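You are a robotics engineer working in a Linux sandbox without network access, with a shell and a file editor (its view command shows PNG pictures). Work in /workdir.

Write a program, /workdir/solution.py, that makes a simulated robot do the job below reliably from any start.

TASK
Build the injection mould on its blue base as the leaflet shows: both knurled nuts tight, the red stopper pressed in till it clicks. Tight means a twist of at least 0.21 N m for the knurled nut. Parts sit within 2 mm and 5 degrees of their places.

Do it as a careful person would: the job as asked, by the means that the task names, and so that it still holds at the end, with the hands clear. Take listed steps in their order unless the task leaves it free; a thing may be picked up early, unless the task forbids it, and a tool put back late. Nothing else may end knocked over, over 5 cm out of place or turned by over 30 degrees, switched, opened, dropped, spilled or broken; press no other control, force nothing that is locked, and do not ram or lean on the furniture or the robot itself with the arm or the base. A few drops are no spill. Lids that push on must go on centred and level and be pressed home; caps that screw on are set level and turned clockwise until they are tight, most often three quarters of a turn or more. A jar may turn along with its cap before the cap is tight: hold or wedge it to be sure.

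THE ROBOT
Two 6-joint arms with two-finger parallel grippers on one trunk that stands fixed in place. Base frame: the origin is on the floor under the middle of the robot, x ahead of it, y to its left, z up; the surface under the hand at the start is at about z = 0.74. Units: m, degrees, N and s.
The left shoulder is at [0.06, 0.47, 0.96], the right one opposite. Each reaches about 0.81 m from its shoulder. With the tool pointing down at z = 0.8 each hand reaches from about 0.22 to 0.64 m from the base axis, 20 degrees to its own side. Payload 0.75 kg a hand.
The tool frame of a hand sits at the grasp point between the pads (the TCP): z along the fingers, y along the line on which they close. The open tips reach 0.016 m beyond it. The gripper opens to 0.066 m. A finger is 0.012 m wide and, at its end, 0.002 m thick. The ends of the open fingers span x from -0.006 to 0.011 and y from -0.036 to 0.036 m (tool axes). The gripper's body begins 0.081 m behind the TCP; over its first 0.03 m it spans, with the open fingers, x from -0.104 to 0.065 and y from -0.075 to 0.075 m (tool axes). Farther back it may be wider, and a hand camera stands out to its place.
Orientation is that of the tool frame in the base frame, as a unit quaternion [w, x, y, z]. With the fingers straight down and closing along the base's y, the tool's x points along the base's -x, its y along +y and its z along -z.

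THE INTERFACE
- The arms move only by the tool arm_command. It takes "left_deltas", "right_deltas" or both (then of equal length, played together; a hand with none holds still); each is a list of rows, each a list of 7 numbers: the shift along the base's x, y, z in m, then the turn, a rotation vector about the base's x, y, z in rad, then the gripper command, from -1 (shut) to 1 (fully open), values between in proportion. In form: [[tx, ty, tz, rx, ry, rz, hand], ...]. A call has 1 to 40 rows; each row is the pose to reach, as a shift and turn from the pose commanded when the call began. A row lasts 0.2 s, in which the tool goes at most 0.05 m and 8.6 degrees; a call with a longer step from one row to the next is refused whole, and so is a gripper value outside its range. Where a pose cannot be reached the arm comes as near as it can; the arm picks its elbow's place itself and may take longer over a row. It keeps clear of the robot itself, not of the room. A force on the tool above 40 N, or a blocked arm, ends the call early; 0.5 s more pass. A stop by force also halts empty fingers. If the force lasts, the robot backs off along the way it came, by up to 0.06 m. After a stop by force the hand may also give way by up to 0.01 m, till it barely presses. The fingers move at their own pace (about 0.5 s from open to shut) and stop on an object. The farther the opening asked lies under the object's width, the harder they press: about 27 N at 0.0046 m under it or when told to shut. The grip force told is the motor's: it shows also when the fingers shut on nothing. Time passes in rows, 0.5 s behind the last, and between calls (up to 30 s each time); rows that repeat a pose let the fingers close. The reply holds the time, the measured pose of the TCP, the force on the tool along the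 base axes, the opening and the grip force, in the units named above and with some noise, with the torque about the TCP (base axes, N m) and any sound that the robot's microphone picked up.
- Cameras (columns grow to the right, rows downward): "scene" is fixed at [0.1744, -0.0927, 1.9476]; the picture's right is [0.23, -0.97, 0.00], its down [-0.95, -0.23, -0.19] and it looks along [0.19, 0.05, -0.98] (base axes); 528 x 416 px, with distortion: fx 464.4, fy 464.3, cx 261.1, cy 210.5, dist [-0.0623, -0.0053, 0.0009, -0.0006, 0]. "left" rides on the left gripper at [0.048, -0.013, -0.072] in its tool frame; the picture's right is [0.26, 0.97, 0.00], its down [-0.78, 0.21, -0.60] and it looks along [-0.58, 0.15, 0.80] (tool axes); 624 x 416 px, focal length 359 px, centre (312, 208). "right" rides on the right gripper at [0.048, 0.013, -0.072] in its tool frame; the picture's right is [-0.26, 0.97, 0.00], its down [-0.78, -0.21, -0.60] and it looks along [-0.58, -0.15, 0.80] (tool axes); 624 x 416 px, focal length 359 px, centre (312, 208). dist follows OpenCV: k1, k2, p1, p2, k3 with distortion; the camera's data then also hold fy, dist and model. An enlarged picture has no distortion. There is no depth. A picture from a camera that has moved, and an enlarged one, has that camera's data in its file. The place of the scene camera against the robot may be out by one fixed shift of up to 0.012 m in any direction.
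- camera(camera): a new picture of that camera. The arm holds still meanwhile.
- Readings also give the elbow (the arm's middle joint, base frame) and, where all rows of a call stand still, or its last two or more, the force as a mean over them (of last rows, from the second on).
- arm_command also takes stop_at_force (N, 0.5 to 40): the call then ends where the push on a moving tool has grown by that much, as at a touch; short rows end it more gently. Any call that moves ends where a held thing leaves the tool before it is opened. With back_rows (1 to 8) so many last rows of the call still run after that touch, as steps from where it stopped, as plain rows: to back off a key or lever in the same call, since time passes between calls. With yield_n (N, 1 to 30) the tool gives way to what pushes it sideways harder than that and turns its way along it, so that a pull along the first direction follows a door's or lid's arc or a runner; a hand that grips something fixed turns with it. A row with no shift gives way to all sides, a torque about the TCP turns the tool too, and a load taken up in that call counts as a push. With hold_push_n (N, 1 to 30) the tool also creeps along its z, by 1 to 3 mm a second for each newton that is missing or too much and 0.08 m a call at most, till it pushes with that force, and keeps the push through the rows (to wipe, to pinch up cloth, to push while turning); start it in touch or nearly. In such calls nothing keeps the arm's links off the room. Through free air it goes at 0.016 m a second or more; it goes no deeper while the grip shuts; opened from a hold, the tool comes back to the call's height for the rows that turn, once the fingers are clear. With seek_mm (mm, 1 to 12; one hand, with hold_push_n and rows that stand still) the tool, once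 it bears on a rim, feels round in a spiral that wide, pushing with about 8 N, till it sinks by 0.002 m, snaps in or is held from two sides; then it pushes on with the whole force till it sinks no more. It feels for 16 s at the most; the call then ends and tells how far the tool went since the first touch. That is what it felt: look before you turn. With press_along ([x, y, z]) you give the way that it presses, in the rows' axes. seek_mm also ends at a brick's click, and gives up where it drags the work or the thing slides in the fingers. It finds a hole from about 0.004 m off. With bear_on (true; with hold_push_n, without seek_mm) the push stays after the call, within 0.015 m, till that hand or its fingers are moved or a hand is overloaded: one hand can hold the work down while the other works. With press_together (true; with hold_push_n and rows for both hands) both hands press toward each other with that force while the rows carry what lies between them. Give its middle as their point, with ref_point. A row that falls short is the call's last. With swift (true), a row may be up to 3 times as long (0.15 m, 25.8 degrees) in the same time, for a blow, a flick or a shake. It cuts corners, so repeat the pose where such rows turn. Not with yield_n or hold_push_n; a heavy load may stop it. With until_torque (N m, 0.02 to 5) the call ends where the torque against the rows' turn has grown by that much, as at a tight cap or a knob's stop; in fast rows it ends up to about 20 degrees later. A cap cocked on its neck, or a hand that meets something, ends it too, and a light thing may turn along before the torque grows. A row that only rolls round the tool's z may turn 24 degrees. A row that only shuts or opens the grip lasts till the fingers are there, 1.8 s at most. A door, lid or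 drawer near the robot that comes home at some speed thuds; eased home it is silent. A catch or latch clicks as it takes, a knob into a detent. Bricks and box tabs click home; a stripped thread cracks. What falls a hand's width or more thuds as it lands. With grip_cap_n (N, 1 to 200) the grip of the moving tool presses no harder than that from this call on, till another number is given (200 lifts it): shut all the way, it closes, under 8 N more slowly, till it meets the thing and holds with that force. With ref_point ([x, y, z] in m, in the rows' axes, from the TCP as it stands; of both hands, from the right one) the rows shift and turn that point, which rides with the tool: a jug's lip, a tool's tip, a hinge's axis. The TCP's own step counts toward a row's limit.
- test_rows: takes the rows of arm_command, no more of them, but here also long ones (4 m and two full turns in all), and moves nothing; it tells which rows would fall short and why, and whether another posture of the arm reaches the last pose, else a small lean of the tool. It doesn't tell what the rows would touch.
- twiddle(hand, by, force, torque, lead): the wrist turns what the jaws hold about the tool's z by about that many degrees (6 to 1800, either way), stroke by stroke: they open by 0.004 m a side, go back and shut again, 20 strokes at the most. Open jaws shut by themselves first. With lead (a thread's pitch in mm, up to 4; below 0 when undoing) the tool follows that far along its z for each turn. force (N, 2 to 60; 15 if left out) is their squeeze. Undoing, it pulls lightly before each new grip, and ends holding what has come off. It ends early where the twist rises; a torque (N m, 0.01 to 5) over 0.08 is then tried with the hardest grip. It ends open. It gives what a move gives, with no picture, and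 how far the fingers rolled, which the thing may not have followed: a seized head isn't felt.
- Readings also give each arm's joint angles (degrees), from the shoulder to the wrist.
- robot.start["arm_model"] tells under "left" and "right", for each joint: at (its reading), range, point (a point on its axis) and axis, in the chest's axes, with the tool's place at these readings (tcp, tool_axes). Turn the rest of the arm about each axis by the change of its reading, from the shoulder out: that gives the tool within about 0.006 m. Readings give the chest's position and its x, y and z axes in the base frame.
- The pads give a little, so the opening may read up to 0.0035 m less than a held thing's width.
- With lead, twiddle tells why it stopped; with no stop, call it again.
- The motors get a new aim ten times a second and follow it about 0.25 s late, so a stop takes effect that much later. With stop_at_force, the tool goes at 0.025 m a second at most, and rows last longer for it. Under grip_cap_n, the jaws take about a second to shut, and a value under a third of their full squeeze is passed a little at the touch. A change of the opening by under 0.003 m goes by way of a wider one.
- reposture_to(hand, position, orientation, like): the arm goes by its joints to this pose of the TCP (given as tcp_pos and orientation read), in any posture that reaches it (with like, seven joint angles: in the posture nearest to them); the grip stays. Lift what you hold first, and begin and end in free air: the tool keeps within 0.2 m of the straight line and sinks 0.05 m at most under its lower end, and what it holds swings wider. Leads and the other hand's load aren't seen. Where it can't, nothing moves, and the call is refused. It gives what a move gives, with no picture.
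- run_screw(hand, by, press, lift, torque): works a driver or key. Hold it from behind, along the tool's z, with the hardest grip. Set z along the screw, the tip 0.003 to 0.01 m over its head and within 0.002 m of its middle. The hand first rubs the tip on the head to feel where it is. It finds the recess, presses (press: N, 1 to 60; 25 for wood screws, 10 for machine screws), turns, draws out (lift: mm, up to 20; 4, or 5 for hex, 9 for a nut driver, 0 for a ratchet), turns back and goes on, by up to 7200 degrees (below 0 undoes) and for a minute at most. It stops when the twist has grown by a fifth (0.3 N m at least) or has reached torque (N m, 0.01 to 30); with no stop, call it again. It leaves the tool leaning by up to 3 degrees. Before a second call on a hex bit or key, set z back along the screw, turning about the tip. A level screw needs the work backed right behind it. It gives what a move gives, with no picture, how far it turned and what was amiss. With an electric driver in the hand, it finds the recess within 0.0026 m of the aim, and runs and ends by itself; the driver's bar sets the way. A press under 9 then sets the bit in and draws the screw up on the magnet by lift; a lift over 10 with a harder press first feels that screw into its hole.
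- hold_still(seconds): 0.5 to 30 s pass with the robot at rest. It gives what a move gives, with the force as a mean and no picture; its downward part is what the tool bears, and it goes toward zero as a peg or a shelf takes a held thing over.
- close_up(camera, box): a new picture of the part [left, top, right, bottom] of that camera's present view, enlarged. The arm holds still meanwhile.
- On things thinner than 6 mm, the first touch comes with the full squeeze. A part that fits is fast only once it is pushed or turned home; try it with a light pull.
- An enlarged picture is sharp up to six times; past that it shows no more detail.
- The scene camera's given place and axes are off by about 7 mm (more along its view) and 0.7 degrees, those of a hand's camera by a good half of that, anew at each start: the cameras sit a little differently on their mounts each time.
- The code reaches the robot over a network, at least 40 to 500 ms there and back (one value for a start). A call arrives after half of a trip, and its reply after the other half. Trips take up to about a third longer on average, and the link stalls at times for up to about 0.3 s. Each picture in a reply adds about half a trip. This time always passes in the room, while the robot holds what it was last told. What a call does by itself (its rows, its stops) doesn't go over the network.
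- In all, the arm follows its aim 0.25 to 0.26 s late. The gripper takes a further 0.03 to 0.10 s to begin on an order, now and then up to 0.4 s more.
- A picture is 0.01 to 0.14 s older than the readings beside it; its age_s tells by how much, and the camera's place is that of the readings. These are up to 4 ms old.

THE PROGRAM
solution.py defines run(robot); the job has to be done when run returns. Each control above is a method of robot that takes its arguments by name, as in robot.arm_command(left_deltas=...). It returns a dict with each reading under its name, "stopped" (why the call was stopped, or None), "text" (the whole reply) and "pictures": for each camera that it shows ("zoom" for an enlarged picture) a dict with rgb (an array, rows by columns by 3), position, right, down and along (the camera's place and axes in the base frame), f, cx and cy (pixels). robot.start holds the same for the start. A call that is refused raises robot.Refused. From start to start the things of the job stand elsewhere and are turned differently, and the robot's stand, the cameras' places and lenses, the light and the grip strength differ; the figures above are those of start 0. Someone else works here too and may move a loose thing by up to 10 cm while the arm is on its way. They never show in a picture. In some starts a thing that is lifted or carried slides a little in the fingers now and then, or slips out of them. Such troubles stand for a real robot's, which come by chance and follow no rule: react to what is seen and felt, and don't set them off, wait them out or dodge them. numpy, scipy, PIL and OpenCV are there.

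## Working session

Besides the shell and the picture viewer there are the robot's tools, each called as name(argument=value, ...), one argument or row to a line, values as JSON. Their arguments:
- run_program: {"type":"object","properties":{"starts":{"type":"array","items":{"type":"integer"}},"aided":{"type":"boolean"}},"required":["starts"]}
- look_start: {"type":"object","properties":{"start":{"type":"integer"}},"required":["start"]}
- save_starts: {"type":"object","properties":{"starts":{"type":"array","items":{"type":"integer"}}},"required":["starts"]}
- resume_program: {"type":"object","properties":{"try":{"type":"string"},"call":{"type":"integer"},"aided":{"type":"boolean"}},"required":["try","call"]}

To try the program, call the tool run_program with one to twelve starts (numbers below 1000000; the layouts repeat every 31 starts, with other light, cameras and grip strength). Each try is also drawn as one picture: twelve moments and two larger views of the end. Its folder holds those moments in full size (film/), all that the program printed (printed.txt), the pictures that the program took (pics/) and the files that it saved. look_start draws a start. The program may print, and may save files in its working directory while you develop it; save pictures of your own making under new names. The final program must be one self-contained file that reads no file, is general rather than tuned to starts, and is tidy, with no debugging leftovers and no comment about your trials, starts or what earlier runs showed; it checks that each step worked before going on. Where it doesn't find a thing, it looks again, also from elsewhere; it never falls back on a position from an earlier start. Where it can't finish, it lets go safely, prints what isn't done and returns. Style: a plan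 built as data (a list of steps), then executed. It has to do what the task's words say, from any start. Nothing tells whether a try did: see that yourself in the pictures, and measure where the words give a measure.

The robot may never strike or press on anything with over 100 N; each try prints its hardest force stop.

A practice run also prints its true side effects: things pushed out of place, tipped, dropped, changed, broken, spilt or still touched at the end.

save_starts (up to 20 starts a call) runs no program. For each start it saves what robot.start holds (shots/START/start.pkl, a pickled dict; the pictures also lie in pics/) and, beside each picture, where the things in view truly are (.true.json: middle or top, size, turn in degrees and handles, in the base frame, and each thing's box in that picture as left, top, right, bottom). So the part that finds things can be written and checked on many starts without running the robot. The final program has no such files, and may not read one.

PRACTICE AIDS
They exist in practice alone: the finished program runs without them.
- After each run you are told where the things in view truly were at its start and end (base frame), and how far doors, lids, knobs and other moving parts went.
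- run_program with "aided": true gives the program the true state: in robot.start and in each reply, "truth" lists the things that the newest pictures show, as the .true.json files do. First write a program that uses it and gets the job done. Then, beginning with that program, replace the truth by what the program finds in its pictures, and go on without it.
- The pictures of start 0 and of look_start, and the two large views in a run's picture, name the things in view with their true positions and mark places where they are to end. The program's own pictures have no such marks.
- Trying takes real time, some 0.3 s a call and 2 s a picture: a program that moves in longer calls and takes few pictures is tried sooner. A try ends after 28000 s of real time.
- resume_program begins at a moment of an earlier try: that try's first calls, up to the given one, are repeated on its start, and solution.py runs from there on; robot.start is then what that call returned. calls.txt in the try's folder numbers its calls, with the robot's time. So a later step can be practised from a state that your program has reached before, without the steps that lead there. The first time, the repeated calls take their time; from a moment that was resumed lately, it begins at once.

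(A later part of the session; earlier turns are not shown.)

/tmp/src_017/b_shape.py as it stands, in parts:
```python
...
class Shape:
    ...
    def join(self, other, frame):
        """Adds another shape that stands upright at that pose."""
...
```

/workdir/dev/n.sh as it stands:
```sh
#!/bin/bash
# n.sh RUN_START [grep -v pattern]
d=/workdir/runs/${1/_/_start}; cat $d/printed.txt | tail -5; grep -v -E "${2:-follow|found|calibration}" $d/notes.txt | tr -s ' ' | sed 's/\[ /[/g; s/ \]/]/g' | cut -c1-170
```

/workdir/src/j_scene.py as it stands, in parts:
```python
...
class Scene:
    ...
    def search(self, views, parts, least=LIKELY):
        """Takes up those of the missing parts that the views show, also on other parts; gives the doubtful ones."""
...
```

```bash
cd /workdir; export OMP_NUM_THREADS=1; python3 dev/v.py 028_33 132 133 134 136 144 147; cat dev/tools.py
```

```text
import glob,pickle,sys,json,time
def load(*names):
    g=sys.modules['__main__'].__dict__
    for f in sorted(glob.glob('/workdir/src/*.py')):
        if not names or f.split('/')[-1][0] in names: exec(compile(open(f).read(),f,'exec'),g)
    return g
import numpy as np,cv2
np.set_printoptions(suppress=True,linewidth=200,precision=3)
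def draw(view,items,scale=1,im=None):
    g=sys.modules['__main__'].__dict__
    if im is None: im=cv2.resize((255*(view.rgb/255.)**0.7).astype(np.uint8),None,fx=scale,fy=scale,interpolation=cv2.INTER_CUBIC)
    for k,(sh,T) in enumerate(items):
        t=g['Trace'](view,sh,T)
        for p in (t.pixels+0.5)*scale-0.5: cv2.circle(im,(int(p[0]*16),int(p[1]*16)),12,[(255,0,255),(0,255,255),(255,255,0)][k%3],-1,cv2.LINE_AA,4)
    return im
def show(ims,cols=3,scale=1,out='/tmp/m.png'):
    sys.path.insert(0,'/workdir');from mont import mont
    mont(ims,out,cols,scale)
def truth(s):
    return json.load(open(f'/workdir/shots/{s%31}/pics/000_scene.true.json'))['things']
def pic(run,n,dark=True):
    g=sys.modules['__main__'].__dict__
    f=glob.glob(f'/workdir/runs/{run}/pics/{n}*.png')[0]
    c=json.load(open(f[:-3]+'json'));c['rgb']=cv2.imread(f)[...,::-1];v=g['View'](c)
    if dark:
        m=(v.rgb.max(2)>42).astype(np.uint8);v.free=cv2.erode(m|cv2.morphologyEx(m,cv2.MORPH_CLOSE,np.ones((35,35),np.uint8)),np.ones((7,7),np.uint8))
    return v
def measure(build,par,obs,sig=1.5,reaches=(12,8,6,4,3,3,2),pri=(20,20,20,8,8,8)):
    """obs: list of [view,frame]; returns refined params"""
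    from scipy.spatial import cKDTree
    g=sys.modules['__main__'].__dict__
    names=list(par);x0=np.array([par[k] for k in names],float);x=x0.copy();n=len(x);P=g['stiffness'](*pri)
    for reach in reaches:
      for wd in (0.7,0.45):
        sh=build(**dict(zip(names,x)));shs=[build(**dict(zip(names,x+0.01*np.eye(n)[k]))) for k in range(n)]
        N=n+6*len(obs);H=np.zeros((N,N));b=np.zeros(N);H[:n,:n]=np.eye(n)/sig**2;b[:n]=(x0-x)/sig**2;sc=[]
        for i,(v,T) in enumerate(obs):
            t=g['Trace'](v,sh,T,getattr(v,'screens',()));t.search(reach);w,tr=t.misses(T,reach*wd);J=np.zeros((len(w),N));J[:,n+6*i:n+6*i+6]=t.slopes(T)
            eye=g['carry'](g['inv'](T),v.eye)
            for k,s2 in enumerate(shs):
                o=s2.outline(eye,v.focal*1e-3>2.8*np.linalg.norm(eye))[:,:3];d,j=cKDTree(o).query(t.local);ok=d<5e-5
                J[:,k]=ok*((v.pixels(g['carry'](T,o[j]))-t.pixels)*t.across).sum(1)/0.01
            W=J.T*tr*t.weight/(reach*wd*.8)**2;H+=W@J;b+=W@w;H[n+6*i:n+6*i+6,n+6*i:n+6*i+6]+=P;sc.append((t.misses(T,2)[1]*t.weight).sum()/t.weight.sum())
        d=np.linalg.solve(H,b);x+=d[:n]
        for i,o in enumerate(obs): o[1]=g['nudge'](o[1],d[n+6*i:n+6*i+6])
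    sd=np.sqrt(np.diag(np.linalg.inv(H)))[:n]
    print(' '.join(f'{k}={a:.2f}({s:.2f})' for k,a,s in zip(names,x,sd)),'score',np.round(np.mean(sc),3),len(sc))
    return build(**dict(zip(names,x)))
import os
if os.path.exists('/tmp/m.png'): os.remove('/tmp/m.png')
def runlog(d):
    """[(call, kwargs, reply)], notes; reply pictures carry 'file'"""
    if not d.startswith('/'): d='/workdir/runs/'+d
    log,notes=pickle.load(open(d+'/log.pkl','rb'))
    files=sorted([f for f in glob.glob(d+'/pics/*.png') if not f.split('/')[-1].startswith('000_')],key=lambda f:int(f.split('/')[-1].split('_')[0]));k=0
    for n,kw,r in log:
        if isinstance(r,str): continue
        for c,p in r['pictures'].items():
            if n=='start': p['file']=f'{d}/pics/000_{c}.png'
            else: p['file']=files[k] if k<len(files) else None;k+=1
    return log,notes
def rgb(p):
    return dict(p,rgb=cv2.imread(p['file'])[...,::-1])
def note(*a,**kw): print(*[np.round(x,2) if isinstance(x,(np.ndarray,float)) else x for x in a])
def survey(d,n=None):
    g=sys.modules['__main__'].__dict__
    log,_=runlog(d);S=[g['Sight'](log[0][2],h) for h in('left','right')]
    return S,[[g['Shot'](rgb(r['pictures'][h]),s.linkage.read(log[i-1][2],h),log[i-1][2][h+'_grip_width']) for i,(c,kw,r) in enumerate(log) if c=='camera' and kw['camera']==h][:n] for s,h in zip(S,('left','right'))],log
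def calibrated(s,run='010'):
    """bench, sights, views (frames refined on the trays), log; cached"""
    g=sys.modules['__main__'].__dict__
    S,shots,log=survey(f'{run}_start{s}');f=f'/workdir/runs/{run}_start{s}/cal.pkl'
    if not os.path.exists(f):
        b=g['calibrate'](S,shots);fr=[g['anchored'](v,b).frame for x,own in zip(S,shots) for v in map(x.view,own)]
        pickle.dump((b,[(x.linkage.errors,x.mount,x.backdrop) for x in S],fr),open(f,'wb'))
    b,c,fr=pickle.load(open(f,'rb'))
    for x,e in zip(S,c): x.linkage.errors,x.mount,x.backdrop=e
    V=[x.view(sh) for x,own in zip(S,shots) for sh in own]
    for v,F in zip(V,fr): v.frame=F
    return b,S,V,log
os.environ['OMP_NUM_THREADS']='1'
def truths(log,b=None,s=None):
    """all true things seen in a log; centres moved into the calibrated frame when b, s are given"""
    g=sys.modules['__main__'].__dict__;D=[]
    for n,kw,r in log:
        if isinstance(r,str): continue
        for t in r.get('truth') or []:
            if not any(d['name']==t['name'] and np.linalg.norm(np.subtract(d['centre'],t['centre']))<.004 for d in D): D.append(dict(t))
    for t in truth(s) if s is not None else []:
        if not any(d['name']==t['name'] and np.linalg.norm(np.subtract(d['centre'],t['centre']))<.004 for d in D): D.append(dict(t))
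    if b is not None:
        for t in D: t['c']=g['carry'](b.frame,np.array(t['centre'])-offset(s)*(1 if s%31 else .5)-[.485,-.025,.74])
    return D
def offset(s):
    p=[t['centre'] for t in truth(s) if t['name']=='ejector pin'];c=[t['centre'] for t in truth(s) if t['name']=='core plate'][0]
    y=max(q[1] for q in p)
    if len(p)==1 and y-c[1]<0.115: y+=0.06
    return np.array([p[0][0]-0.46,y-0.345,0])
def scene_of(s):
    g=sys.modules['__main__'].__dict__;run='010' if s<12 else '011'
    b,S,V,log=calibrated(s,run)
    class R: start=log[0][2]
    A=[g['Arm'](R,h) for h in('left','right')]
    for a,x in zip(A,S): a.sight,a.linkage=x,x.linkage;a.q=a.aim=a.angles(a.rest)
    sc=g['Scene'](b,g['find_leaflet'](V,b.frame));K={k.name:k for k in g['KINDS']}
    for n,f,m in pickle.load(open(f'/workdir/runs/{run}_start{s}/found.pkl','rb')):
        if n=='mould base': sc.base=K[n].resting(g['rot']([0,0,g['heading'](f[:3,0])]),np.r_[f[:2,3],.74])
        else: sc.loose.append(g['Part'](K[n],f))
    sc.loose+=[g['Part'](g['PIN'],g['PIN'].resting(np.eye(3),p)) for p in b.pins]
    return A,sc
def plot(sets,title='',xl=None,yl=None,size=(400,300)):
    """sets: list of (x,y) arrays -> image"""
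    im=np.full((size[1],size[0],3),255,np.uint8);A=np.hstack([np.array(s) for s in sets])
    xl=xl or (A[0].min(),A[0].max());yl=yl or (A[1].min(),A[1].max())
    P=lambda x,y:(int(30+(x-xl[0])/(xl[1]-xl[0])*(size[0]-40)),int(size[1]-15-(y-yl[0])/(yl[1]-yl[0])*(size[1]-30)))
    for x in np.linspace(*xl,5): cv2.line(im,P(x,yl[0]),P(x,yl[1]),(210,)*3);cv2.putText(im,'%.3g'%x,(P(x,0)[0]-14,size[1]-3),0,.35,(0,0,0))
    for y in np.linspace(*yl,5): cv2.line(im,P(xl[0],y),P(xl[1],y),(210,)*3);cv2.putText(im,'%.2g'%y,(0,P(0,y)[1]),0,.35,(0,0,0))
    for k,s in enumerate(sets):
        for x,y in zip(*s): cv2.circle(im,P(np.clip(x,*xl),np.clip(y,*yl)),2,[(220,0,0),(0,150,0),(0,0,230),(230,150,0),(0,0,0),(200,0,200)][k%6],-1)
    cv2.putText(im,title,(40,11),0,.42,(0,0,0));return im
def noted(run,word=''):
    """(text, view, items) of noted pictures; view.screens = the held part"""
    g=sys.modules['__main__'].__dict__;K={k.name:k for k in g['KINDS']}
    log,notes=runlog(run);st=pickle.loads([kw['state'] for c,p,t,kw in notes if kw.get('state')][0])
    P=[];last=log[0][2]
    for c,kw,r in log[1:]:
        if isinstance(r,str): continue
        if 'time_s' in r: last=r
        for p in r['pictures'].values(): P.append((p,kw['camera'],last[kw['camera']+'_grip_width'],last[kw['camera']+'_grasp_force']))
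    out=[];held=None
    for c,p,t,kw in notes:
        if 'view' not in kw: continue
        if t.split()[0]=='grip': held=(K[kw['items'][0][0]].shape,g['inv'](kw['view'])@kw['items'][0][1])
        if t.strip().startswith(word):
            pic,h,w,gf=P[p-1];a=st['arms'][h=='right'];tr=g['Shape']();tr.hulls,tr.rods=st['bench'][1:3]
            v=g['View'](rgb(pic),kw['view'],g['finger_solids'](w),a[1],(a[2],tr));v.no=p;v.run=run
            v.screens=[(held[0],kw['view']@held[1])] if gf>5 and held and t.split()[0]!='grip' else []
            out.append((t.strip(),v,kw['items']))
    return out
def topmap(sc,marks=(),k=900):
    g=sys.modules['__main__'].__dict__;im=np.full((int(.62*k),int(1.3*k),3),230,np.uint8)
    P=lambda p:np.c_[(.68-np.atleast_2d(p)[:,1])*k,(.84-np.atleast_2d(p)[:,0])*k]
    C=dict(blue=(40,70,200),red=(220,30,30),orange=(240,140,0),yellow=(210,190,0),green=(0,110,0),black=(30,30,30),steel=(130,130,140))
    cv2.polylines(im,[P(g['carry'](sc.bench.frame,[(.45,-.495,0),(-.209,-.495,0),(-.209,.488,0),(.02,.72,0)])).astype(int)],False,(0,0,0))
    for sh,f,c in [(sc.bench.trays.blocks(),np.eye(4),(150,200,160))]+[(*x,(255,255,255)) for x in sc.fixtures]+[(kd.shape,f,C[kd.paint]) for kd,f in sc.parts()]:
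        for s in sh.solids(): g['fill'](im,P(g['carry'](f,s)),c)
    for m in marks: cv2.circle(im,tuple(P(m)[0].astype(int)),3,(255,0,255),-1)
    return im
def replay(run):
    """dict pic number -> view (from readings), log, notes"""
    g=sys.modules['__main__'].__dict__;log,notes=runlog(run);st=pickle.loads([kw['state'] for c,p,t,kw in notes if kw.get('state')][0])
    s0=st.get('start') or log[0][2];S={h:g['Sight'](s0,h) for h in('left','right')};tr=g['Shape'](*st['bench'][1:3])
    for h,a in zip(S,st['arms']): S[h].linkage.errors,S[h].mount,S[h].backdrop=a[0],a[1],(a[2],tr)
    V={};last=log[0][2]
    for k,(c,kw,r) in enumerate(log[1:],1):
        if isinstance(r,str): continue
        if 'time_s' in r: last=r
        for p in r['pictures'].values():
            h=kw['camera'];V[len(V)+1]=lambda p=p,h=h,last=last:S[h].view(g['Shot'](rgb(p),S[h].linkage.read(last,h),last[h+'_grip_width']))
    return V,log,notes
def fitter_at(run,call):
    """offline Fitter with the last state noted at or before that call, arms at that call's readings"""
    g=sys.modules['__main__'].__dict__;log,notes=runlog(run);S=pickle.loads([kw['state'] for c,p,t,kw in notes if kw.get('state') and c<=call][-1])
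    class R: start=dict(log[0][2])
    R.start['pictures']={h:dict(p,rgb=np.zeros((416,624,3),np.uint8)) for h,p in R.start['pictures'].items()}
    K={k.name:k for k in g['KINDS']};f=g['Fitter'](R);f.arms=g['both_arms'](R);now=[r for n,k,r in log[:call+1] if not isinstance(r,str) and 'time_s' in r][-1]
    frame,hulls,rods,pins=S['bench'];f.scene=s=g['Scene'](g['Bench'](frame,g['Shape'](hulls,rods),pins),S['leaflet'])
    for a,(e,m,b,adrift,opening,aim,q,w) in zip(f.arms,S['arms']):
        a.linkage.errors,a.sight.mount,a.sight.backdrop,a.opening=e,m,(b,s.bench.trays),opening;a.read(now)
    s.base,s.placed=S['base'],S['placed'];seats=[s.act.keywords['seat'] for s in g['PLAN'] if hasattr(s.act,'keywords')]
    s.fitted=[k for n,x,*_ in S['fitted'] for k in seats if (k.kind.name,k.x)==(n,x)]
    s.loose,s.missing=([g['Part'](K[n],*r) for n,*r in S[k]] for k in('loose','missing'))
    return f,log,notes
```

View /tmp/m.png

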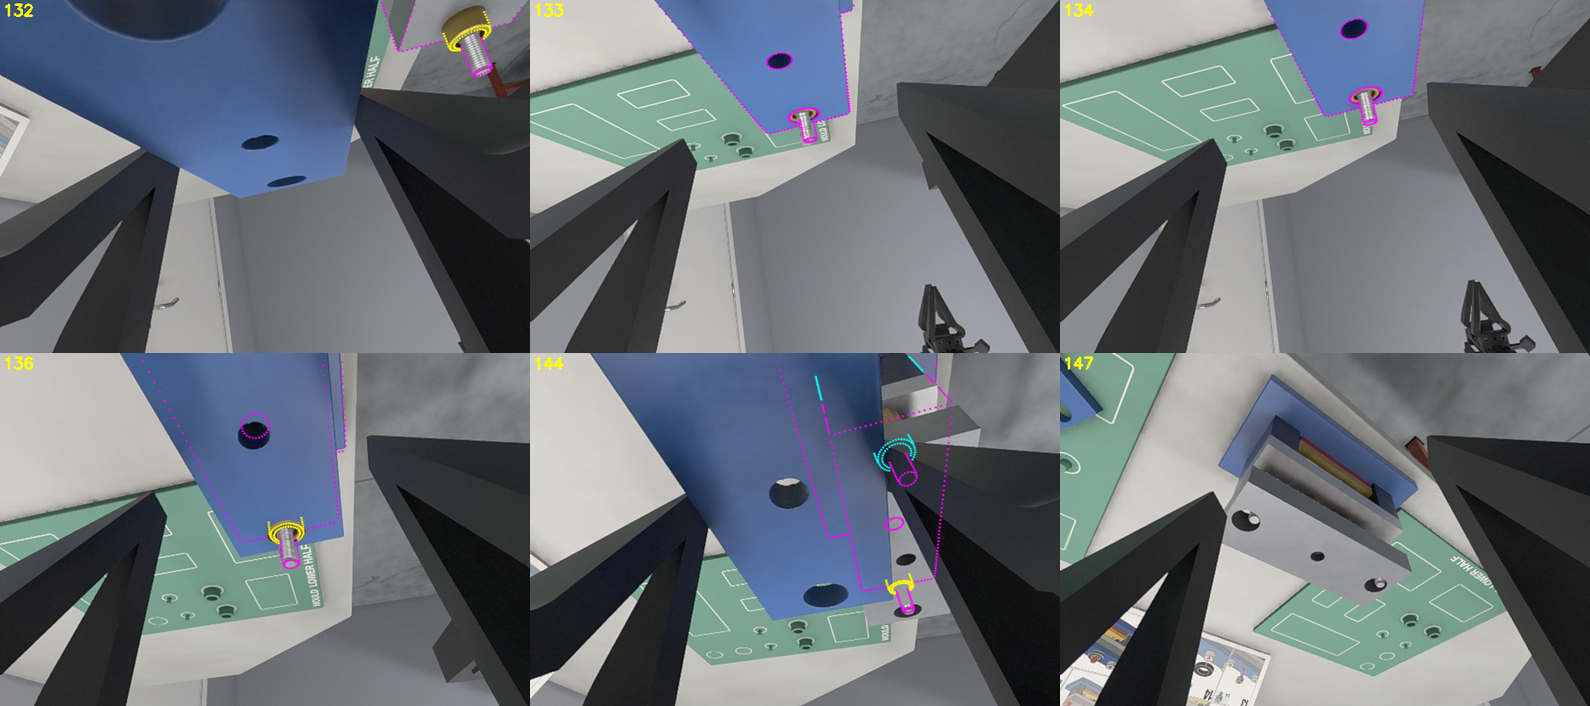

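```bash
cd /workdir; export OMP_NUM_THREADS=1; cat dev/truth.py; python3 dev/truth.py 028_33 "cavity plate" 700 1100 | cut -c1-150 | head -30; python3 dev/truth.py 028_33 "guide bush" 700 1100 | cut -c1-150 | head -30;  python3 dev/truth.py 028_33 "top plate" 712 732 | cut -c1-150 | head; dev/n.sh 028_33 | grep -A70 "STEP put the top plate on the bushes 14" | cut -c1-170 
```

```text
"""truth.py RUN_START NAME [from to]: true places of a thing, with noted fits"""
import sys;sys.path.insert(0,'dev')
from tools import *
load()
log,notes=runlog(sys.argv[1].replace('_','_start'));last=None;name=sys.argv[2];a,b=map(int,(sys.argv[3:]+[0,9999][len(sys.argv)-3:]))
for c,(n,kw,r) in enumerate(log):
    if isinstance(r,str) or not r.get('pictures') or not a<=c<=b: continue
    p=[(list(map(int,(np.array(t['centre'])/MM).round())),t['yaw'],t['tilt']) for t in r.get('truth',[]) if name in t['name']]
    if p and p!=last: print(c,*p);last=p
    for cc,pp,t,k in notes:
        if cc==c and name in t and k.get('items'): print('   fit',c,t.split()[0],(k['items'][-1][1][:3,3]/MM).round(1))
700 ([390, 4, 827], -88.0, 0)
729 ([393, 0, 858], -87.0, 0)
966 ([393, 1, 858], -87.0, 0)
1006 ([390, 5, 827], -88.0, 0)
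700 ([388, 62, 832], 28.0, 0) ([393, -53, 832], -53.0, 0)
   fit 700 seated [389.9  62.8 835.3]
718 ([388, 62, 832], 28.0, 0) ([393, -54, 832], -53.0, 0)
729 ([388, 62, 833], 28.0, 0) ([392, -54, 832], -54.0, 0)
966 ([388, 63, 833], 28.0, 0) ([393, -54, 832], -54.0, 0)
974 ([388, 63, 833], 28.0, 0) ([393, -53, 832], -54.0, 0)
990 ([388, 63, 832], 28.0, 0) ([393, -53, 832], -54.0, 0)
1006 ([388, 62, 832], 28.0, 0) ([392, -54, 832], -61.0, 0)
718 ([390, 4, 843], -88.0, 0)
   fit 718 seated [392.1   7.  843.7]
   fit 720 seated [392.    6.9 843.7]
   fit 722 confirm [392.4   5.6 843.7]
729 ([437, -78, 892], -88.0, 0)
   fit 729 grip [441.2 -76.2 892.1]
732 ([446, -261, 786], -120.0, 0)
   fit 732 grip [ 448.9 -259.3  783.8]
1741.7 c923 p204 STEP put the top plate on the bushes 14
1741.7 c923 p204 route top plate [0, 1] 4.67 right lean 10 9 slack 192 45 roll -41 -40 tip [0.61 0. -0.95] checked 2 2
1746.6 c925 p205 confirm top plate 0.81 [-0.03 0.01 0. 0.07 0.02 0.13]
1748.8 c926 p205 settled 1.00 [-0.25 0.85 0.67 -0.1 0.24 0.31]
1752.2 c928 p205 gripped top plate 55.90 of 56.00 24.10
1752.2 c928 p205 vantage 5.68 0.80 [50. -86.6 0. 0.]
1756.8 c930 p206 grip top plate 0.78 [0.76 -0.04 -0.04 0.17 0.51 0.03]
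1756.8 c931 p207 matched mould 0.34 42.48 [1.07 1.96 -1.82 0.12 -0.09 0.22]
1756.8 c931 p207 mould 0.32 40.16 [0.89 1.72 0.76 0.09 0.12 0.39]
1756.8 c931 p207 TROUBLE Trouble('the mould is not where it was')
1763.3 c932 p207 TROUBLE Trouble('the arm was stopped: stopped in row 23 (right hand): the held thing left the tool; the commanded pose is now the measured one')
1774.7 c939 p208 matched mould 0.55 363.03 [0.03 0. -0.04 0. -0.01 -0.01]
1783.0 c943 p210 STEP put the top plate on the bushes 15
1783.0 c943 p210 route top plate [0, 1] 4.92 right lean 4 4 slack 149 30 roll 151 -38 tip [0.31 0. -0.99] checked 2 2
1792.8 c946 p211 confirm top plate 0.78 [-3.8 -0.98 -2.15 -0.7 0.56 0.1]
1794.9 c947 p211 settled 1.00 [0.92 0.56 1.25 0.16 -0.19 0.02]
1798.3 c949 p211 gripped top plate 55.90 of 56.00 24.00
1798.3 c949 p211 vantage 5.68 0.78 [50. -86.6 0. 0.]
1807.8 c952 p212 grip top plate 0.78 [-0.12 -0.06 0.49 0.41 0.3 0.22]
1807.8 c953 p213 matched mould 0.37 51.03 [0.98 1.04 -0.19 0.25 0.16 0.47]
1807.8 c953 p213 mould 0.37 51.81 [1.05 0.92 1.93 0.11 0.12 0.43]
1815.7 c956 p213 sunk 119 [1.33 0.79 126.07] BLOCKED
1817.4 c958 p214 grip top plate 0.83 [-0.04 0.04 -0.17 -0.25 -0.15 -0.08]
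1817.4 c959 p215 mould 0.00 0.00 [0. 0. 0. 0. 0. 0.]
1821.0 c960 p215 sunk 119 [-0.06 0.75 126.19] BLOCKED
1825.4 c962 p215 sunk 119 [-0.39 2.07 126.12] BLOCKED
1829.7 c964 p215 sunk 119 [1.11 1.27 125.9] BLOCKED
1831.4 c966 p216 grip top plate 0.82 [0.01 -0. -0.18 -0.2 -0.13 -0.03]
1831.4 c967 p217 mould 0.00 0.00 [0. 0. 0. 0. 0. 0.]
1834.7 c968 p217 sunk 119 [-0.4 1.05 126.05] BLOCKED
1839.1 c970 p217 sunk 119 [0.65 0.48 126.53] BLOCKED
1843.4 c972 p217 sunk 119 [-0.09 1.16 126.14] BLOCKED
1845.1 c974 p218 grip top plate 0.83 [0. 0.01 -0.06 -0.12 0.01 -0.03]
1845.1 c975 p219 mould 0.00 0.00 [0. 0. 0. 0. 0. 0.]
1848.2 c976 p219 sunk 119 [-0.26 0.94 126.19] BLOCKED
1852.5 c978 p219 sunk 119 [1.53 1.67 126.17] BLOCKED
1857.0 c980 p219 sunk 119 [-2.19 2.27 126.04] BLOCKED
1858.9 c982 p220 grip top plate 0.82 [0.04 0.01 -0.07 -0.12 0.52 -0.02]
1858.9 c983 p221 mould 0.00 0.00 [0. 0. 0. 0. 0. 0.]
1862.0 c984 p221 sunk 119 [1.61 0.01 126.42] BLOCKED
1866.4 c986 p221 sunk 119 [0.59 2.48 126.19] BLOCKED
1871.1 c988 p221 sunk 119 [-1.74 0.89 126.03] BLOCKED
1872.7 c990 p222 grip top plate 0.83 [0.04 0. -0.01 -0.04 0.31 0.]
1872.7 c991 p223 mould 0.00 0.00 [0. 0. 0. 0. 0. 0.]
1872.7 c991 p223 TROUBLE Trouble('the top plate does not go in')
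1878.2 c993 p224 grip top plate 0.80 [0.15 0.01 -0.02 -0.05 0.02 -0.03]
1885.1 c998 p225 confirm top plate 0.65 [0.12 -0.67 -3.14 0.46 0.55 0.5]
1885.1 c998 p225 STEP put the top plate on the bushes 16
1885.1 c998 p225 route top plate [0, 1] 4.91 right lean 9 9 slack 169 47 roll -60 138 tip [-0.61 0. -0.95] checked 2 2
1887.7 c1000 p226 confirm top plate 0.59 [0.14 -0.09 -0.24 0.24 -0.01 -0.17]
1889.9 c1001 p226 settled 1.00 [0.63 0.18 0.49 0.02 -0.08 0.01]
1893.3 c1003 p226 gripped top plate 55.90 of 56.00 23.60
1893.3 c1003 p226 vantage 5.68 0.87 [86.6 -50. 0. 0.]
1901.8 c1006 p227 grip top plate 0.80 [0.61 -0.03 -0.5 -0.14 0.61 0.18]
1901.8 c1007 p228 mould 0.66 80.61 [-0.92 -0.68 1.32 0.17 0.18 -0.72]
1907.9 c1009 p228 sunk 119 [-0.3 -0.93 117.07] OK
1912.0 c1011 p228 sunk 101 [-0.68 0.09 99.94] OK
1913.7 c1012 p228 sunk 93.80 [-0.05 0.46 95.3] OK
1919.1 c1016 p229 mould 0.67 53.51 [-0.13 -0.36 0.13 -0.18 0.19 0.35]
1919.1 c1016 p229 seated top plate 0.74 [-0.07 -0.08 -0.38 -0.69 -0.13 -0.54]
1919.1 c1016 p229 TRUE top plate [0.95 -1.05] [97. 109.] 0 0.00
1919.1 c1016 p229 STEP screw the first knurled nut tight 1
1919.1 c1016 p229 route knurled nut [0, 1] 3.63 right lean 0 0 slack 291 60 roll 3 4 tip [-2.5 0. -3.5] checked 2 2
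1924.3 c1018 p230 confirm knurled nut 0.48 [-5.05 -0.48 -0.48 0.02 0.42 -0.49]
1927.6 c1020 p230 settled 1.00 [-0.04 -0.04 -0.01 -0.13 0.01 0.37]
1930.7 c1022 p230 gripped knurled nut 27.00 of 27.80 24.00
1930.7 c1022 p230 vantage 0.26 0.26 [0. 0. 0. 0.]
1936.4 c1024 p231 grip knurled nut 0.65 [1.46 0.11 0.7 -0.07 0.22 0.]
1936.4 c1025 p232 mould 0.58 282.08 [0.96 1.3 1.8 -0.31 0.38 -0.14]
1941.3 c1027 p232 sunk 119 [-0.14 -0.18 117.51] OK
1946.1 c1030 p232 roll -160 at -159.4 [0.1, -0.02, -0.06] [2.2, 3.2, -1.1] w 38.1 [395.14 -53.48 878.64] None heard: thud
```

```bash
cd /workdir; export OMP_NUM_THREADS=1; cat > /tmp/st.py <<'E'
import glob,re,numpy as np,collections
D=collections.defaultdict(list)
for f in sorted(glob.glob('runs/02[3-9]_start*/notes.txt')):
    L=[l for l in open(f) if 'follow' not in l]
    for i,l in enumerate(L):
        m=re.search(r'seated (.*?) ([\d.]+) \[(.*)\]',l)
        if m:
            o=np.array(m[3].split(),float);nxt=L[i+1]
            ok='TRUE' in nxt or 'STEP' in nxt
            sup=re.search(r' mould ([\d.]+) ([\d.]+)',L[i-1])
            D[m[1]].append((float(m[2]),np.hypot(*o[:2]),o[2],np.hypot(*o[3:5]),float(sup[2]) if sup else -1))
            if not ok: print(f.split('/')[1],' '.join(l.split())[:110],'| sup',sup and sup[2],'|',' '.join(nxt.split()[3:6]))
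for k,v in D.items():
    v=np.array(v);print(k,len(v),*[np.percentile(v[:,j],[0,10,50,90,100]).round(2) for j in range(5)])
E
python3 /tmp/st.py
```

```text
024_start1 822.6 c399 p99 seated cavity plate 0.74 [ 1.12 0.15 0.25 -0.26 -0.13 0.17] | sup 52.25 | TROUBLE Trouble('the cavity
024_start1 865.0 c429 p105 seated cavity plate 0.76 [-2.15 -0.83 0.05 0.22 -0.09 -0.15] | sup 48.47 | TROUBLE Trouble('the cavity
024_start1 892.7 c452 p111 seated cavity plate 0.76 [-2.05 -0.74 -0.46 0.2 -0.09 -0.05] | sup 50.69 | TROUBLE Trouble('the cavity
024_start1 915.8 c472 p117 seated cavity plate 0.77 [-2.16 -0.64 -0.23 0.07 -0.12 -0.4 ] | sup 49.66 | TROUBLE Trouble('the cavity
024_start1 938.2 c491 p123 seated cavity plate 0.76 [-2.41 -0.74 -0.13 0.15 -0.06 -0.21] | sup 47.75 | TROUBLE Trouble('the cavity
024_start1 957.5 c507 p129 seated cavity plate 0.77 [-2.43 -0.74 -0.62 0.13 -0.08 -0.14] | sup 44.56 | TROUBLE Trouble('the cavity
024_start1 976.0 c523 p135 seated cavity plate 0.78 [-1.92 -0.27 -1.05 0.19 -0.03 -0.17] | sup 43.04 | TROUBLE Trouble('the cavity
024_start1 998.4 c542 p141 seated cavity plate 0.77 [-1.64 0.09 -0.52 0.07 -0.1 -0.11] | sup 44.61 | TROUBLE Trouble('the cavity
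024_start1 1022.2 c562 p147 seated cavity plate 0.76 [-1.95 -1.04 -0.28 0.09 -0.08 0.13] | sup 46.95 | TROUBLE Trouble('the cavity
024_start1 1044.4 c581 p153 seated cavity plate 0.76 [-2.16 -0.48 -0.07 0.05 -0.16 -0.08] | sup 48.27 | TROUBLE Trouble('the cavity
024_start1 1064.5 c598 p159 seated cavity plate 0.77 [-1.92 -0.2 -0.38 0. -0.08 -0.04] | sup 45.59 | TROUBLE Trouble('the cavity
024_start1 1084.7 c615 p165 seated cavity plate 0.77 [-2.2 0.64 -0.76 0.13 -0.11 -0.34] | sup 45.38 | TROUBLE Trouble('the cavity
024_start1 1111.2 c637 p171 seated cavity plate 0.76 [-1.96 -0.45 -0.39 0.19 -0.06 -0.21] | sup 47.11 | TROUBLE Trouble('the cavity
024_start1 1129.8 c653 p177 seated cavity plate 0.77 [-2.13 0.22 -0.94 0.36 -0. -0.26] | sup 46.24 | TROUBLE Trouble('the cavity
024_start1 1151.5 c671 p183 seated cavity plate 0.77 [-2.15 -0.53 -0.42 0.08 -0.11 0.18] | sup 45.13 | TROUBLE Trouble('the cavity
024_start1 1171.8 c688 p189 seated cavity plate 0.76 [-2.48 -0.78 -0.61 0.09 -0.07 0.03] | sup 46.13 | TROUBLE Trouble('the cavity
024_start1 1190.5 c704 p195 seated cavity plate 0.77 [-2.17 0.08 -0.81 0.14 -0.06 -0.04] | sup 43.50 | TROUBLE Trouble('the cavity
024_start1 1226.2 c733 p201 seated cavity plate 0.69 [-1.7 -0.36 -0.05 0.92 -0.82 -0.54] | sup 49.07 | TROUBLE Trouble('the cavity
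024_start1 1256.6 c758 p207 seated cavity plate 0.76 [-2.24 -0.62 -0.53 -0.05 -0.08 0.07] | sup 46.42 | TROUBLE Trouble('the cavity
024_start1 1280.4 c778 p213 seated cavity plate 0.77 [-1.99 0.19 -0.83 0.31 -0.06 0.02] | sup 42.65 | TROUBLE Trouble('the cavity
024_start52 407.9 c216 p51 seated ejector pin 0.65 [-0.22 -0.04 -0.07 -0.18 -0.55 -0. ] | sup 353.58 | mould 0.70 396.26
024_start52 675.9 c359 p82 seated cavity plate 0.80 [-0.85 -0.8 -0.07 -0.03 0.17 0.44] | sup 55.60 | TROUBLE Trouble('the cavity
025_start1 818.0 c29 p6 seated cavity plate 0.74 [ 1.16 0.04 0.4 -0.12 0.15 -0.32] | sup 52.30 | TROUBLE Trouble('the cavity
026_start41 459.0 c225 p56 seated ejector pin 0.63 [-0.03 -0.27 -0.17 0.23 -0.17 0. ] | sup 364.56 | mould 0.71 381.02
026_start41 740.5 c365 p91 seated cavity plate 0.79 [ 0.86 -0.11 -0.06 -0.07 0.04 -0.35] | sup 48.13 | TROUBLE Trouble('the cavity
026_start44 774.4 c399 p96 seated core insert 0.71 [-0.03 -0.35 3.44 0.83 -0. 0. ] | sup 182.86 | mould 0.71 192.64
026_start44 938.9 c487 p117 seated guide bush 0.62 [ 0.91 0.55 3.05 -1.37 0.53 0.01] | sup 312.22 | mould 0.75 350.91
026_start44 983.0 c509 p122 seated top plate 0.80 [-1.55 -2.23 0.21 0.06 -0.56 0.47] | sup 11.24 | mould 0.40 7.11
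026_start47 677.8 c337 p77 seated cavity plate 0.77 [ 1.59 0.36 -1.17 0.1 0.09 -0.11] | sup 29.80 | TROUBLE Trouble('the cavity
026_start47 705.4 c355 p83 seated cavity plate 0.78 [-1.09 -0.37 0.89 0.39 -0.71 -0.16] | sup 56.55 | TROUBLE Trouble('the cavity
027_start57 1270.0 c613 p122 seated locating ring 0.69 [ 2.99 -1.16 0.57 0.26 0.36 0.01] | sup 156.72 | mould 0.55 138.61
027_start58 744.7 c344 p83 seated cavity plate 0.80 [-0.94 0.04 0.13 0.21 -0.17 -0.21] | sup 78.55 | TROUBLE Trouble('the cavity
028_start33 1197.7 c633 p115 seated cavity plate 0.78 [ 1.78 -0.33 0.04 0. 0.1 -0.28] | sup 50.84 | TROUBLE Trouble('the cavity
028_start33 1350.9 c718 p133 seated top plate 0.79 [-2.43 -1.32 0.78 0.03 -0.5 0.43] | sup 8.70 | matched mould 0.09
028_start33 1353.3 c720 p134 seated top plate 0.80 [-2.84 0.23 0.87 0.12 -0.56 0.52] | sup 8.53 | TROUBLE Trouble('the top
028_start38 734.3 c374 p87 seated cavity plate 0.72 [ 0.6 -1.37 0.18 -0.1 0.21 -0.52] | sup 55.08 | TROUBLE Trouble('the cavity
spacer block 40 [0.75 0.78 0.82 0.85 0.87] [0.1  0.21 0.39 0.84 0.98] [-1.08 -1.01 -0.3   0.74  1.44] [0.02 0.11 0.33 0.51 0.88] [ 50.43  69.08 144.75 244.05 255.51]
ejector plate 20 [0.81 0.83 0.84 0.85 0.85] [0.04 0.08 0.34 0.71 0.97] [-1.69 -1.45 -1.21 -0.83 -0.57] [0.79 0.91 1.05 1.21 1.34] [191.78 199.01 214.77 228.17 239.27]
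ejector pin 45 [0.5  0.59 0.65 0.7  0.7 ] [0.09 0.22 0.58 1.11 1.4 ] [-0.8  -0.24  0.06  2.83  4.03] [0.07 0.23 0.47 0.79 1.1 ] [ 29.11 132.33 173.18 313.94 396.26]
retainer plate 20 [0.87 0.87 0.88 0.88 0.89] [0.13 0.18 0.43 0.59 0.7 ] [-0.13  0.13  0.45  0.91  1.43] [0.02 0.08 0.19 0.43 0.62] [236.01 245.88 254.39 281.21 311.26]
return spring 40 [0.54 0.6  0.65 0.7  0.75] [0.12 0.19 0.47 0.8  1.08] [-0.74 -0.66 -0.2   0.54  1.17] [0.13 0.22 0.52 1.41 2.08] [175.34 187.49 272.29 290.47 331.77]
core plate 19 [0.64 0.66 0.76 0.83 0.84] [0.08 0.11 0.44 0.71 0.86] [-1.71 -0.64 -0.15  0.37  0.71] [0.01 0.09 0.21 0.5  0.81] [ 64.85  71.67  80.86 101.13 113.48]
core insert 39 [0.62 0.65 0.69 0.78 0.83] [0.1  0.23 0.71 0.98 1.25] [-0.92 -0.71 -0.16  1.71  3.44] [0.1  0.27 0.94 4.37 4.6 ] [ 78.3   98.67 121.71 193.48 208.16]
cavity plate 47 [0.69 0.75 0.77 0.8  0.82] [0.1  0.32 1.16 2.3  2.6 ] [-1.36 -0.86 -0.27  0.21  0.9 ] [0.08 0.11 0.17 0.36 1.23] [ 29.8   42.88  48.47  56.46 202.42]
guide bush 39 [0.56 0.58 0.62 0.67 0.71] [0.12 0.2  0.4  0.91 1.65] [-1.6  -0.68  0.22  2.11  3.05] [0.05 0.25 0.73 1.55 2.09] [ 41.33  44.63  69.61 285.05 350.91]
top plate 22 [0.73 0.76 0.8  0.84 0.85] [0.11 0.45 1.26 2.65 2.85] [-2.57 -2.47 -1.27  0.19  0.87] [0.2  0.34 0.52 0.7  0.93] [ 7.11  8.95 35.56 49.26 57.64]
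knurled nut 38 [0.55 0.6  0.64 0.73 0.81] [0.04 0.34 0.72 1.1  1.72] [-2.66 -1.67  0.22  1.23  1.68] [0.21 0.27 1.4  3.01 3.98] [ 40.12  55.97 223.74 263.11 361.58]
sprue bush 19 [0.48 0.63 0.67 0.74 0.77] [0.27 0.61 1.02 1.48 1.67] [-2.74 -1.4   0.11  0.75  0.86] [0.05 0.52 1.32 2.55 2.87] [ 67.96 101.83 126.99 167.47 196.69]
locating ring 20 [0.67 0.69 0.74 0.78 0.8 ] [0.25 0.44 0.76 1.2  3.21] [-1.11 -0.32  0.61  0.86  1.32] [0.04 0.12 0.41 0.97 1.17] [ 92.79 137.94 176.61 233.49 240.45]
```

```bash
cd /workdir; dev/n.sh 028_54 'follow|calibration' | grep -A75 "STEP put the first return spring on its guide pin 1" | cut -c1-170
```

```text
 459.2 c233 p60 STEP put the first return spring on its guide pin 1
 459.2 c233 p60 route return spring [0, 1] 4.74 left lean 14 14 slack 79 56 roll 83 -150 tip [-1.68 0. -6.58] checked 3 4
 470.6 c237 p61 confirm return spring 0.49 [0.75 -1.1 0.28 0.61 -0.09 0.15]
 473.9 c239 p61 settled 1.00 [-0.06 -0.82 0.51 0.01 0.15 0.05]
 477.1 c241 p61 gripped return spring 12.10 of 13.60 27.10
 477.1 c241 p61 vantage 0.13 0.13 [0. 0. 3.26 0.]
 488.0 c244 p62 grip return spring 0.52 [0.87 0.13 -0.86 -0.02 -0.63 -0.]
 488.0 c245 p63 mould 0.63 210.49 [-0.2 -0.01 -1.49 -0.04 0.14 0.17]
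 493.0 c247 p63 sunk 54 [-0.15 0.19 53.5] OK
 495.0 c248 p63 sunk 34.80 [0.04 -0.75 37.91] OK
 498.3 c251 p64 mould 0.60 271.44 [-0.32 -0.29 -1.76 -0.05 0.16 0.05]
 498.3 c251 p64 seated return spring 0.66 [-0.45 0.51 -0.21 -0.24 0.16 -0.]
 498.3 c251 p64 TRUE return spring [-34.01 0.35] [37. 60.] 0 114.00
 498.3 c251 p64 STEP put the second return spring on its guide pin 1
 498.3 c251 p64 route return spring [0, 3] 6.95 left lean 39 50 slack 294 204 roll -28 126 tip [2.68 0. 4.95] checked 4 4
 505.5 c253 p65 confirm return spring 0.40 [8.04 -2.39 -0.56 3.03 0.22 0.43]
 505.5 c253 p65 TROUBLE Trouble('the return spring is not where it was')
 522.5 c260 p68 found return spring [385.63 356.63 746.03] tilt 90 0.56
 522.5 c260 p68 STEP put the second return spring on its guide pin 2
 522.5 c260 p68 route return spring [0, 45, 3] 11.24 left lean 6 0 slack 240 234 roll 71 26 tip [-3.5 0. 7.2] checked 21 60
 528.2 c262 p69 confirm return spring 0.52 [4.48 -3.12 -0.15 -1.71 -0.12 -0.08]
 531.8 c264 p69 settled 1.00 [0.89 0.21 0.44 -0.27 -0.09 -0.18]
 534.9 c266 p69 gripped return spring 12.10 of 13.60 27.10
 538.4 c268 p70 grip return spring 0.44 [1.69 -0.05 -3.02 0.01 1.3 0.27]
 547.4 c274 p71 confirm return spring 0.47 [0.16 0.01 -0.15 0.25 0.14 0.03]
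 547.4 c274 p71 STEP put the second return spring on its guide pin 3
 547.4 c274 p71 route return spring [0, 3] 7.93 left lean 40 49 slack 91 205 roll 14 126 tip [-1.53 0. -6.41] checked 4 4
 551.8 c276 p72 confirm return spring 0.46 [-0.83 0.15 -0.1 -1.66 -0.96 0.27]
 555.4 c278 p72 settled 1.00 [-1. 0.44 -0.17 0.3 0.07 0.38]
 558.2 c280 p72 gripped return spring 12.10 of 13.60 26.90
 558.2 c280 p72 vantage 1.10 0.56 [0. -50. 17.06 0.]
 566.0 c282 p73 grip return spring 0.42 [6. -1.05 2.44 0.51 25.27 -1.01]
 566.0 c283 p74 mould 0.51 93.23 [0.81 -2. 0.1 0.11 -0.12 -0.31]
 566.0 c283 p74 TROUBLE Trouble('the return spring lies badly in the fingers')
 573.2 c286 p75 grip return spring 0.34 [-6.13 1.01 -0.67 -0.17 -10.2 0.49]
 581.7 c292 p76 confirm return spring 0.34 [5.63 -2.14 -0.57 0.18 0.31 -1.12]
 581.7 c292 p76 TROUBLE Trouble('the return spring is not where it was')
 589.1 c296 p78 found return spring [364.23 264.15 753.66] tilt 90 0.55
 589.1 c296 p78 STEP put the second return spring on its guide pin 4
 589.1 c296 p78 route return spring [0, 29, 3] 12.93 left lean 6 0 slack 242 219 roll -80 -5 tip [0. 3. -0.] checked 25 60
 594.6 c298 p79 confirm return spring 0.44 [4.04 -1.35 0.18 0.73 1.22 1.14]
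 597.6 c300 p79 settled 1.00 [-1.16 0.17 0.69 0.1 -0.02 -0.04]
 600.7 c302 p79 gripped return spring 22.60 of 21.40 27.00
 605.8 c304 p80 grip return spring 0.28 [0.6 0.17 -1.12 -0.04 -0. -0.18]
 614.0 c310 p81 confirm return spring 0.40 [-1.18 0.13 -0.19 0.93 -0.53 0.15]
 614.0 c310 p81 TROUBLE Trouble('the return spring is not where it was')
 628.1 c317 p84 found return spring [371.58 253.12 753.62] tilt 88 0.55
 632.6 c319 p85 confirm return spring 0.31 [2.89 -3.4 -0.44 -0.35 0.2 -0.48]
 632.6 c319 p85 STEP put the second return spring on its guide pin 5
 632.6 c319 p85 route return spring [0, 29, 3] 12.78 left lean 7 0 slack 245 219 roll -9 -5 tip [0. 3. -0.] checked 25 60
 637.1 c321 p86 confirm return spring 0.39 [1.13 0.72 0.1 1.32 -0.75 1.52]
 640.2 c323 p86 settled 1.00 [-0.09 -1.03 0.53 -0.34 -0.16 -0.19]
 643.2 c325 p86 gripped return spring 22.60 of 21.40 26.80
 646.3 c327 p87 grip return spring 0.29 [-1.15 -0.47 -1.67 0.27 -0.02 -0.54]
 654.9 c333 p88 confirm return spring 0.34 [-1.3 -0.13 -0.3 0.04 -0.02 -0.98]
 654.9 c333 p88 TROUBLE Trouble('the return spring is not where it was')
 669.0 c340 p91 found return spring [371.38 252.79 753.54] tilt 89 0.56
 669.0 c340 p91 STEP put the second return spring on its guide pin 6
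 669.0 c340 p91 route return spring [0, 29, 3] 12.76 left lean 7 0 slack 249 219 roll -7 -5 tip [0. 3. -0.] checked 25 60
 676.3 c342 p92 confirm return spring 0.01 [-4.99 2.85 -0.12 -0.26 0.15 0.89]
 676.3 c342 p92 TROUBLE Trouble('the return spring is not where it was')
 690.6 c349 p95 found return spring [321.25 209.15 753.53] tilt 90 0.56
 690.6 c349 p95 STEP put the second return spring on its guide pin 7
 690.6 c349 p95 route return spring [0, 29, 3] 12.77 left lean 4 0 slack 218 219 roll -11 -5 tip [0. 3. -0.] checked 25 60
 697.7 c351 p96 confirm return spring 0.33 [2.69 -3.49 -0.11 0.53 -0.46 -0.03]
 700.8 c353 p96 settled 1.00 [-0.2 -0.14 0.22 -0.02 -0.24 0.04]
 705.3 c356 p96 gripped return spring 22.60 of 21.40 27.00
 708.1 c358 p97 grip return spring 0.34 [-0.77 -0.44 -0.79 -0.42 0.05 -0.25]
 716.7 c364 p98 confirm return spring 0.33 [-0.81 -1.2 -0.03 0.06 -0.04 0.17]
 716.7 c364 p98 TROUBLE Trouble('the return spring is not where it was')
 730.8 c371 p101 found return spring [371.93 251.49 753.54] tilt 88 0.33
 735.3 c373 p102 confirm return spring 0.36 [3.52 -2.39 -0.03 0.35 -0.21 0.65]
 735.3 c373 p102 STEP put the second return spring on its guide pin 8
 735.3 c373 p102 route return spring [0, 5, 1] 10.41 left lean 28 59 slack 208 231 roll -55 153 tip [1.73 0. 1.7] checked 15 60
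 744.9 c375 p103 confirm return spring 0.39 [-0.02 0.7 0.37 -1.03 0.6 -0.86]
 748.0 c377 p103 settled 1.00 [0.21 0.85 0.56 0.29 -0.2 0.14]
```

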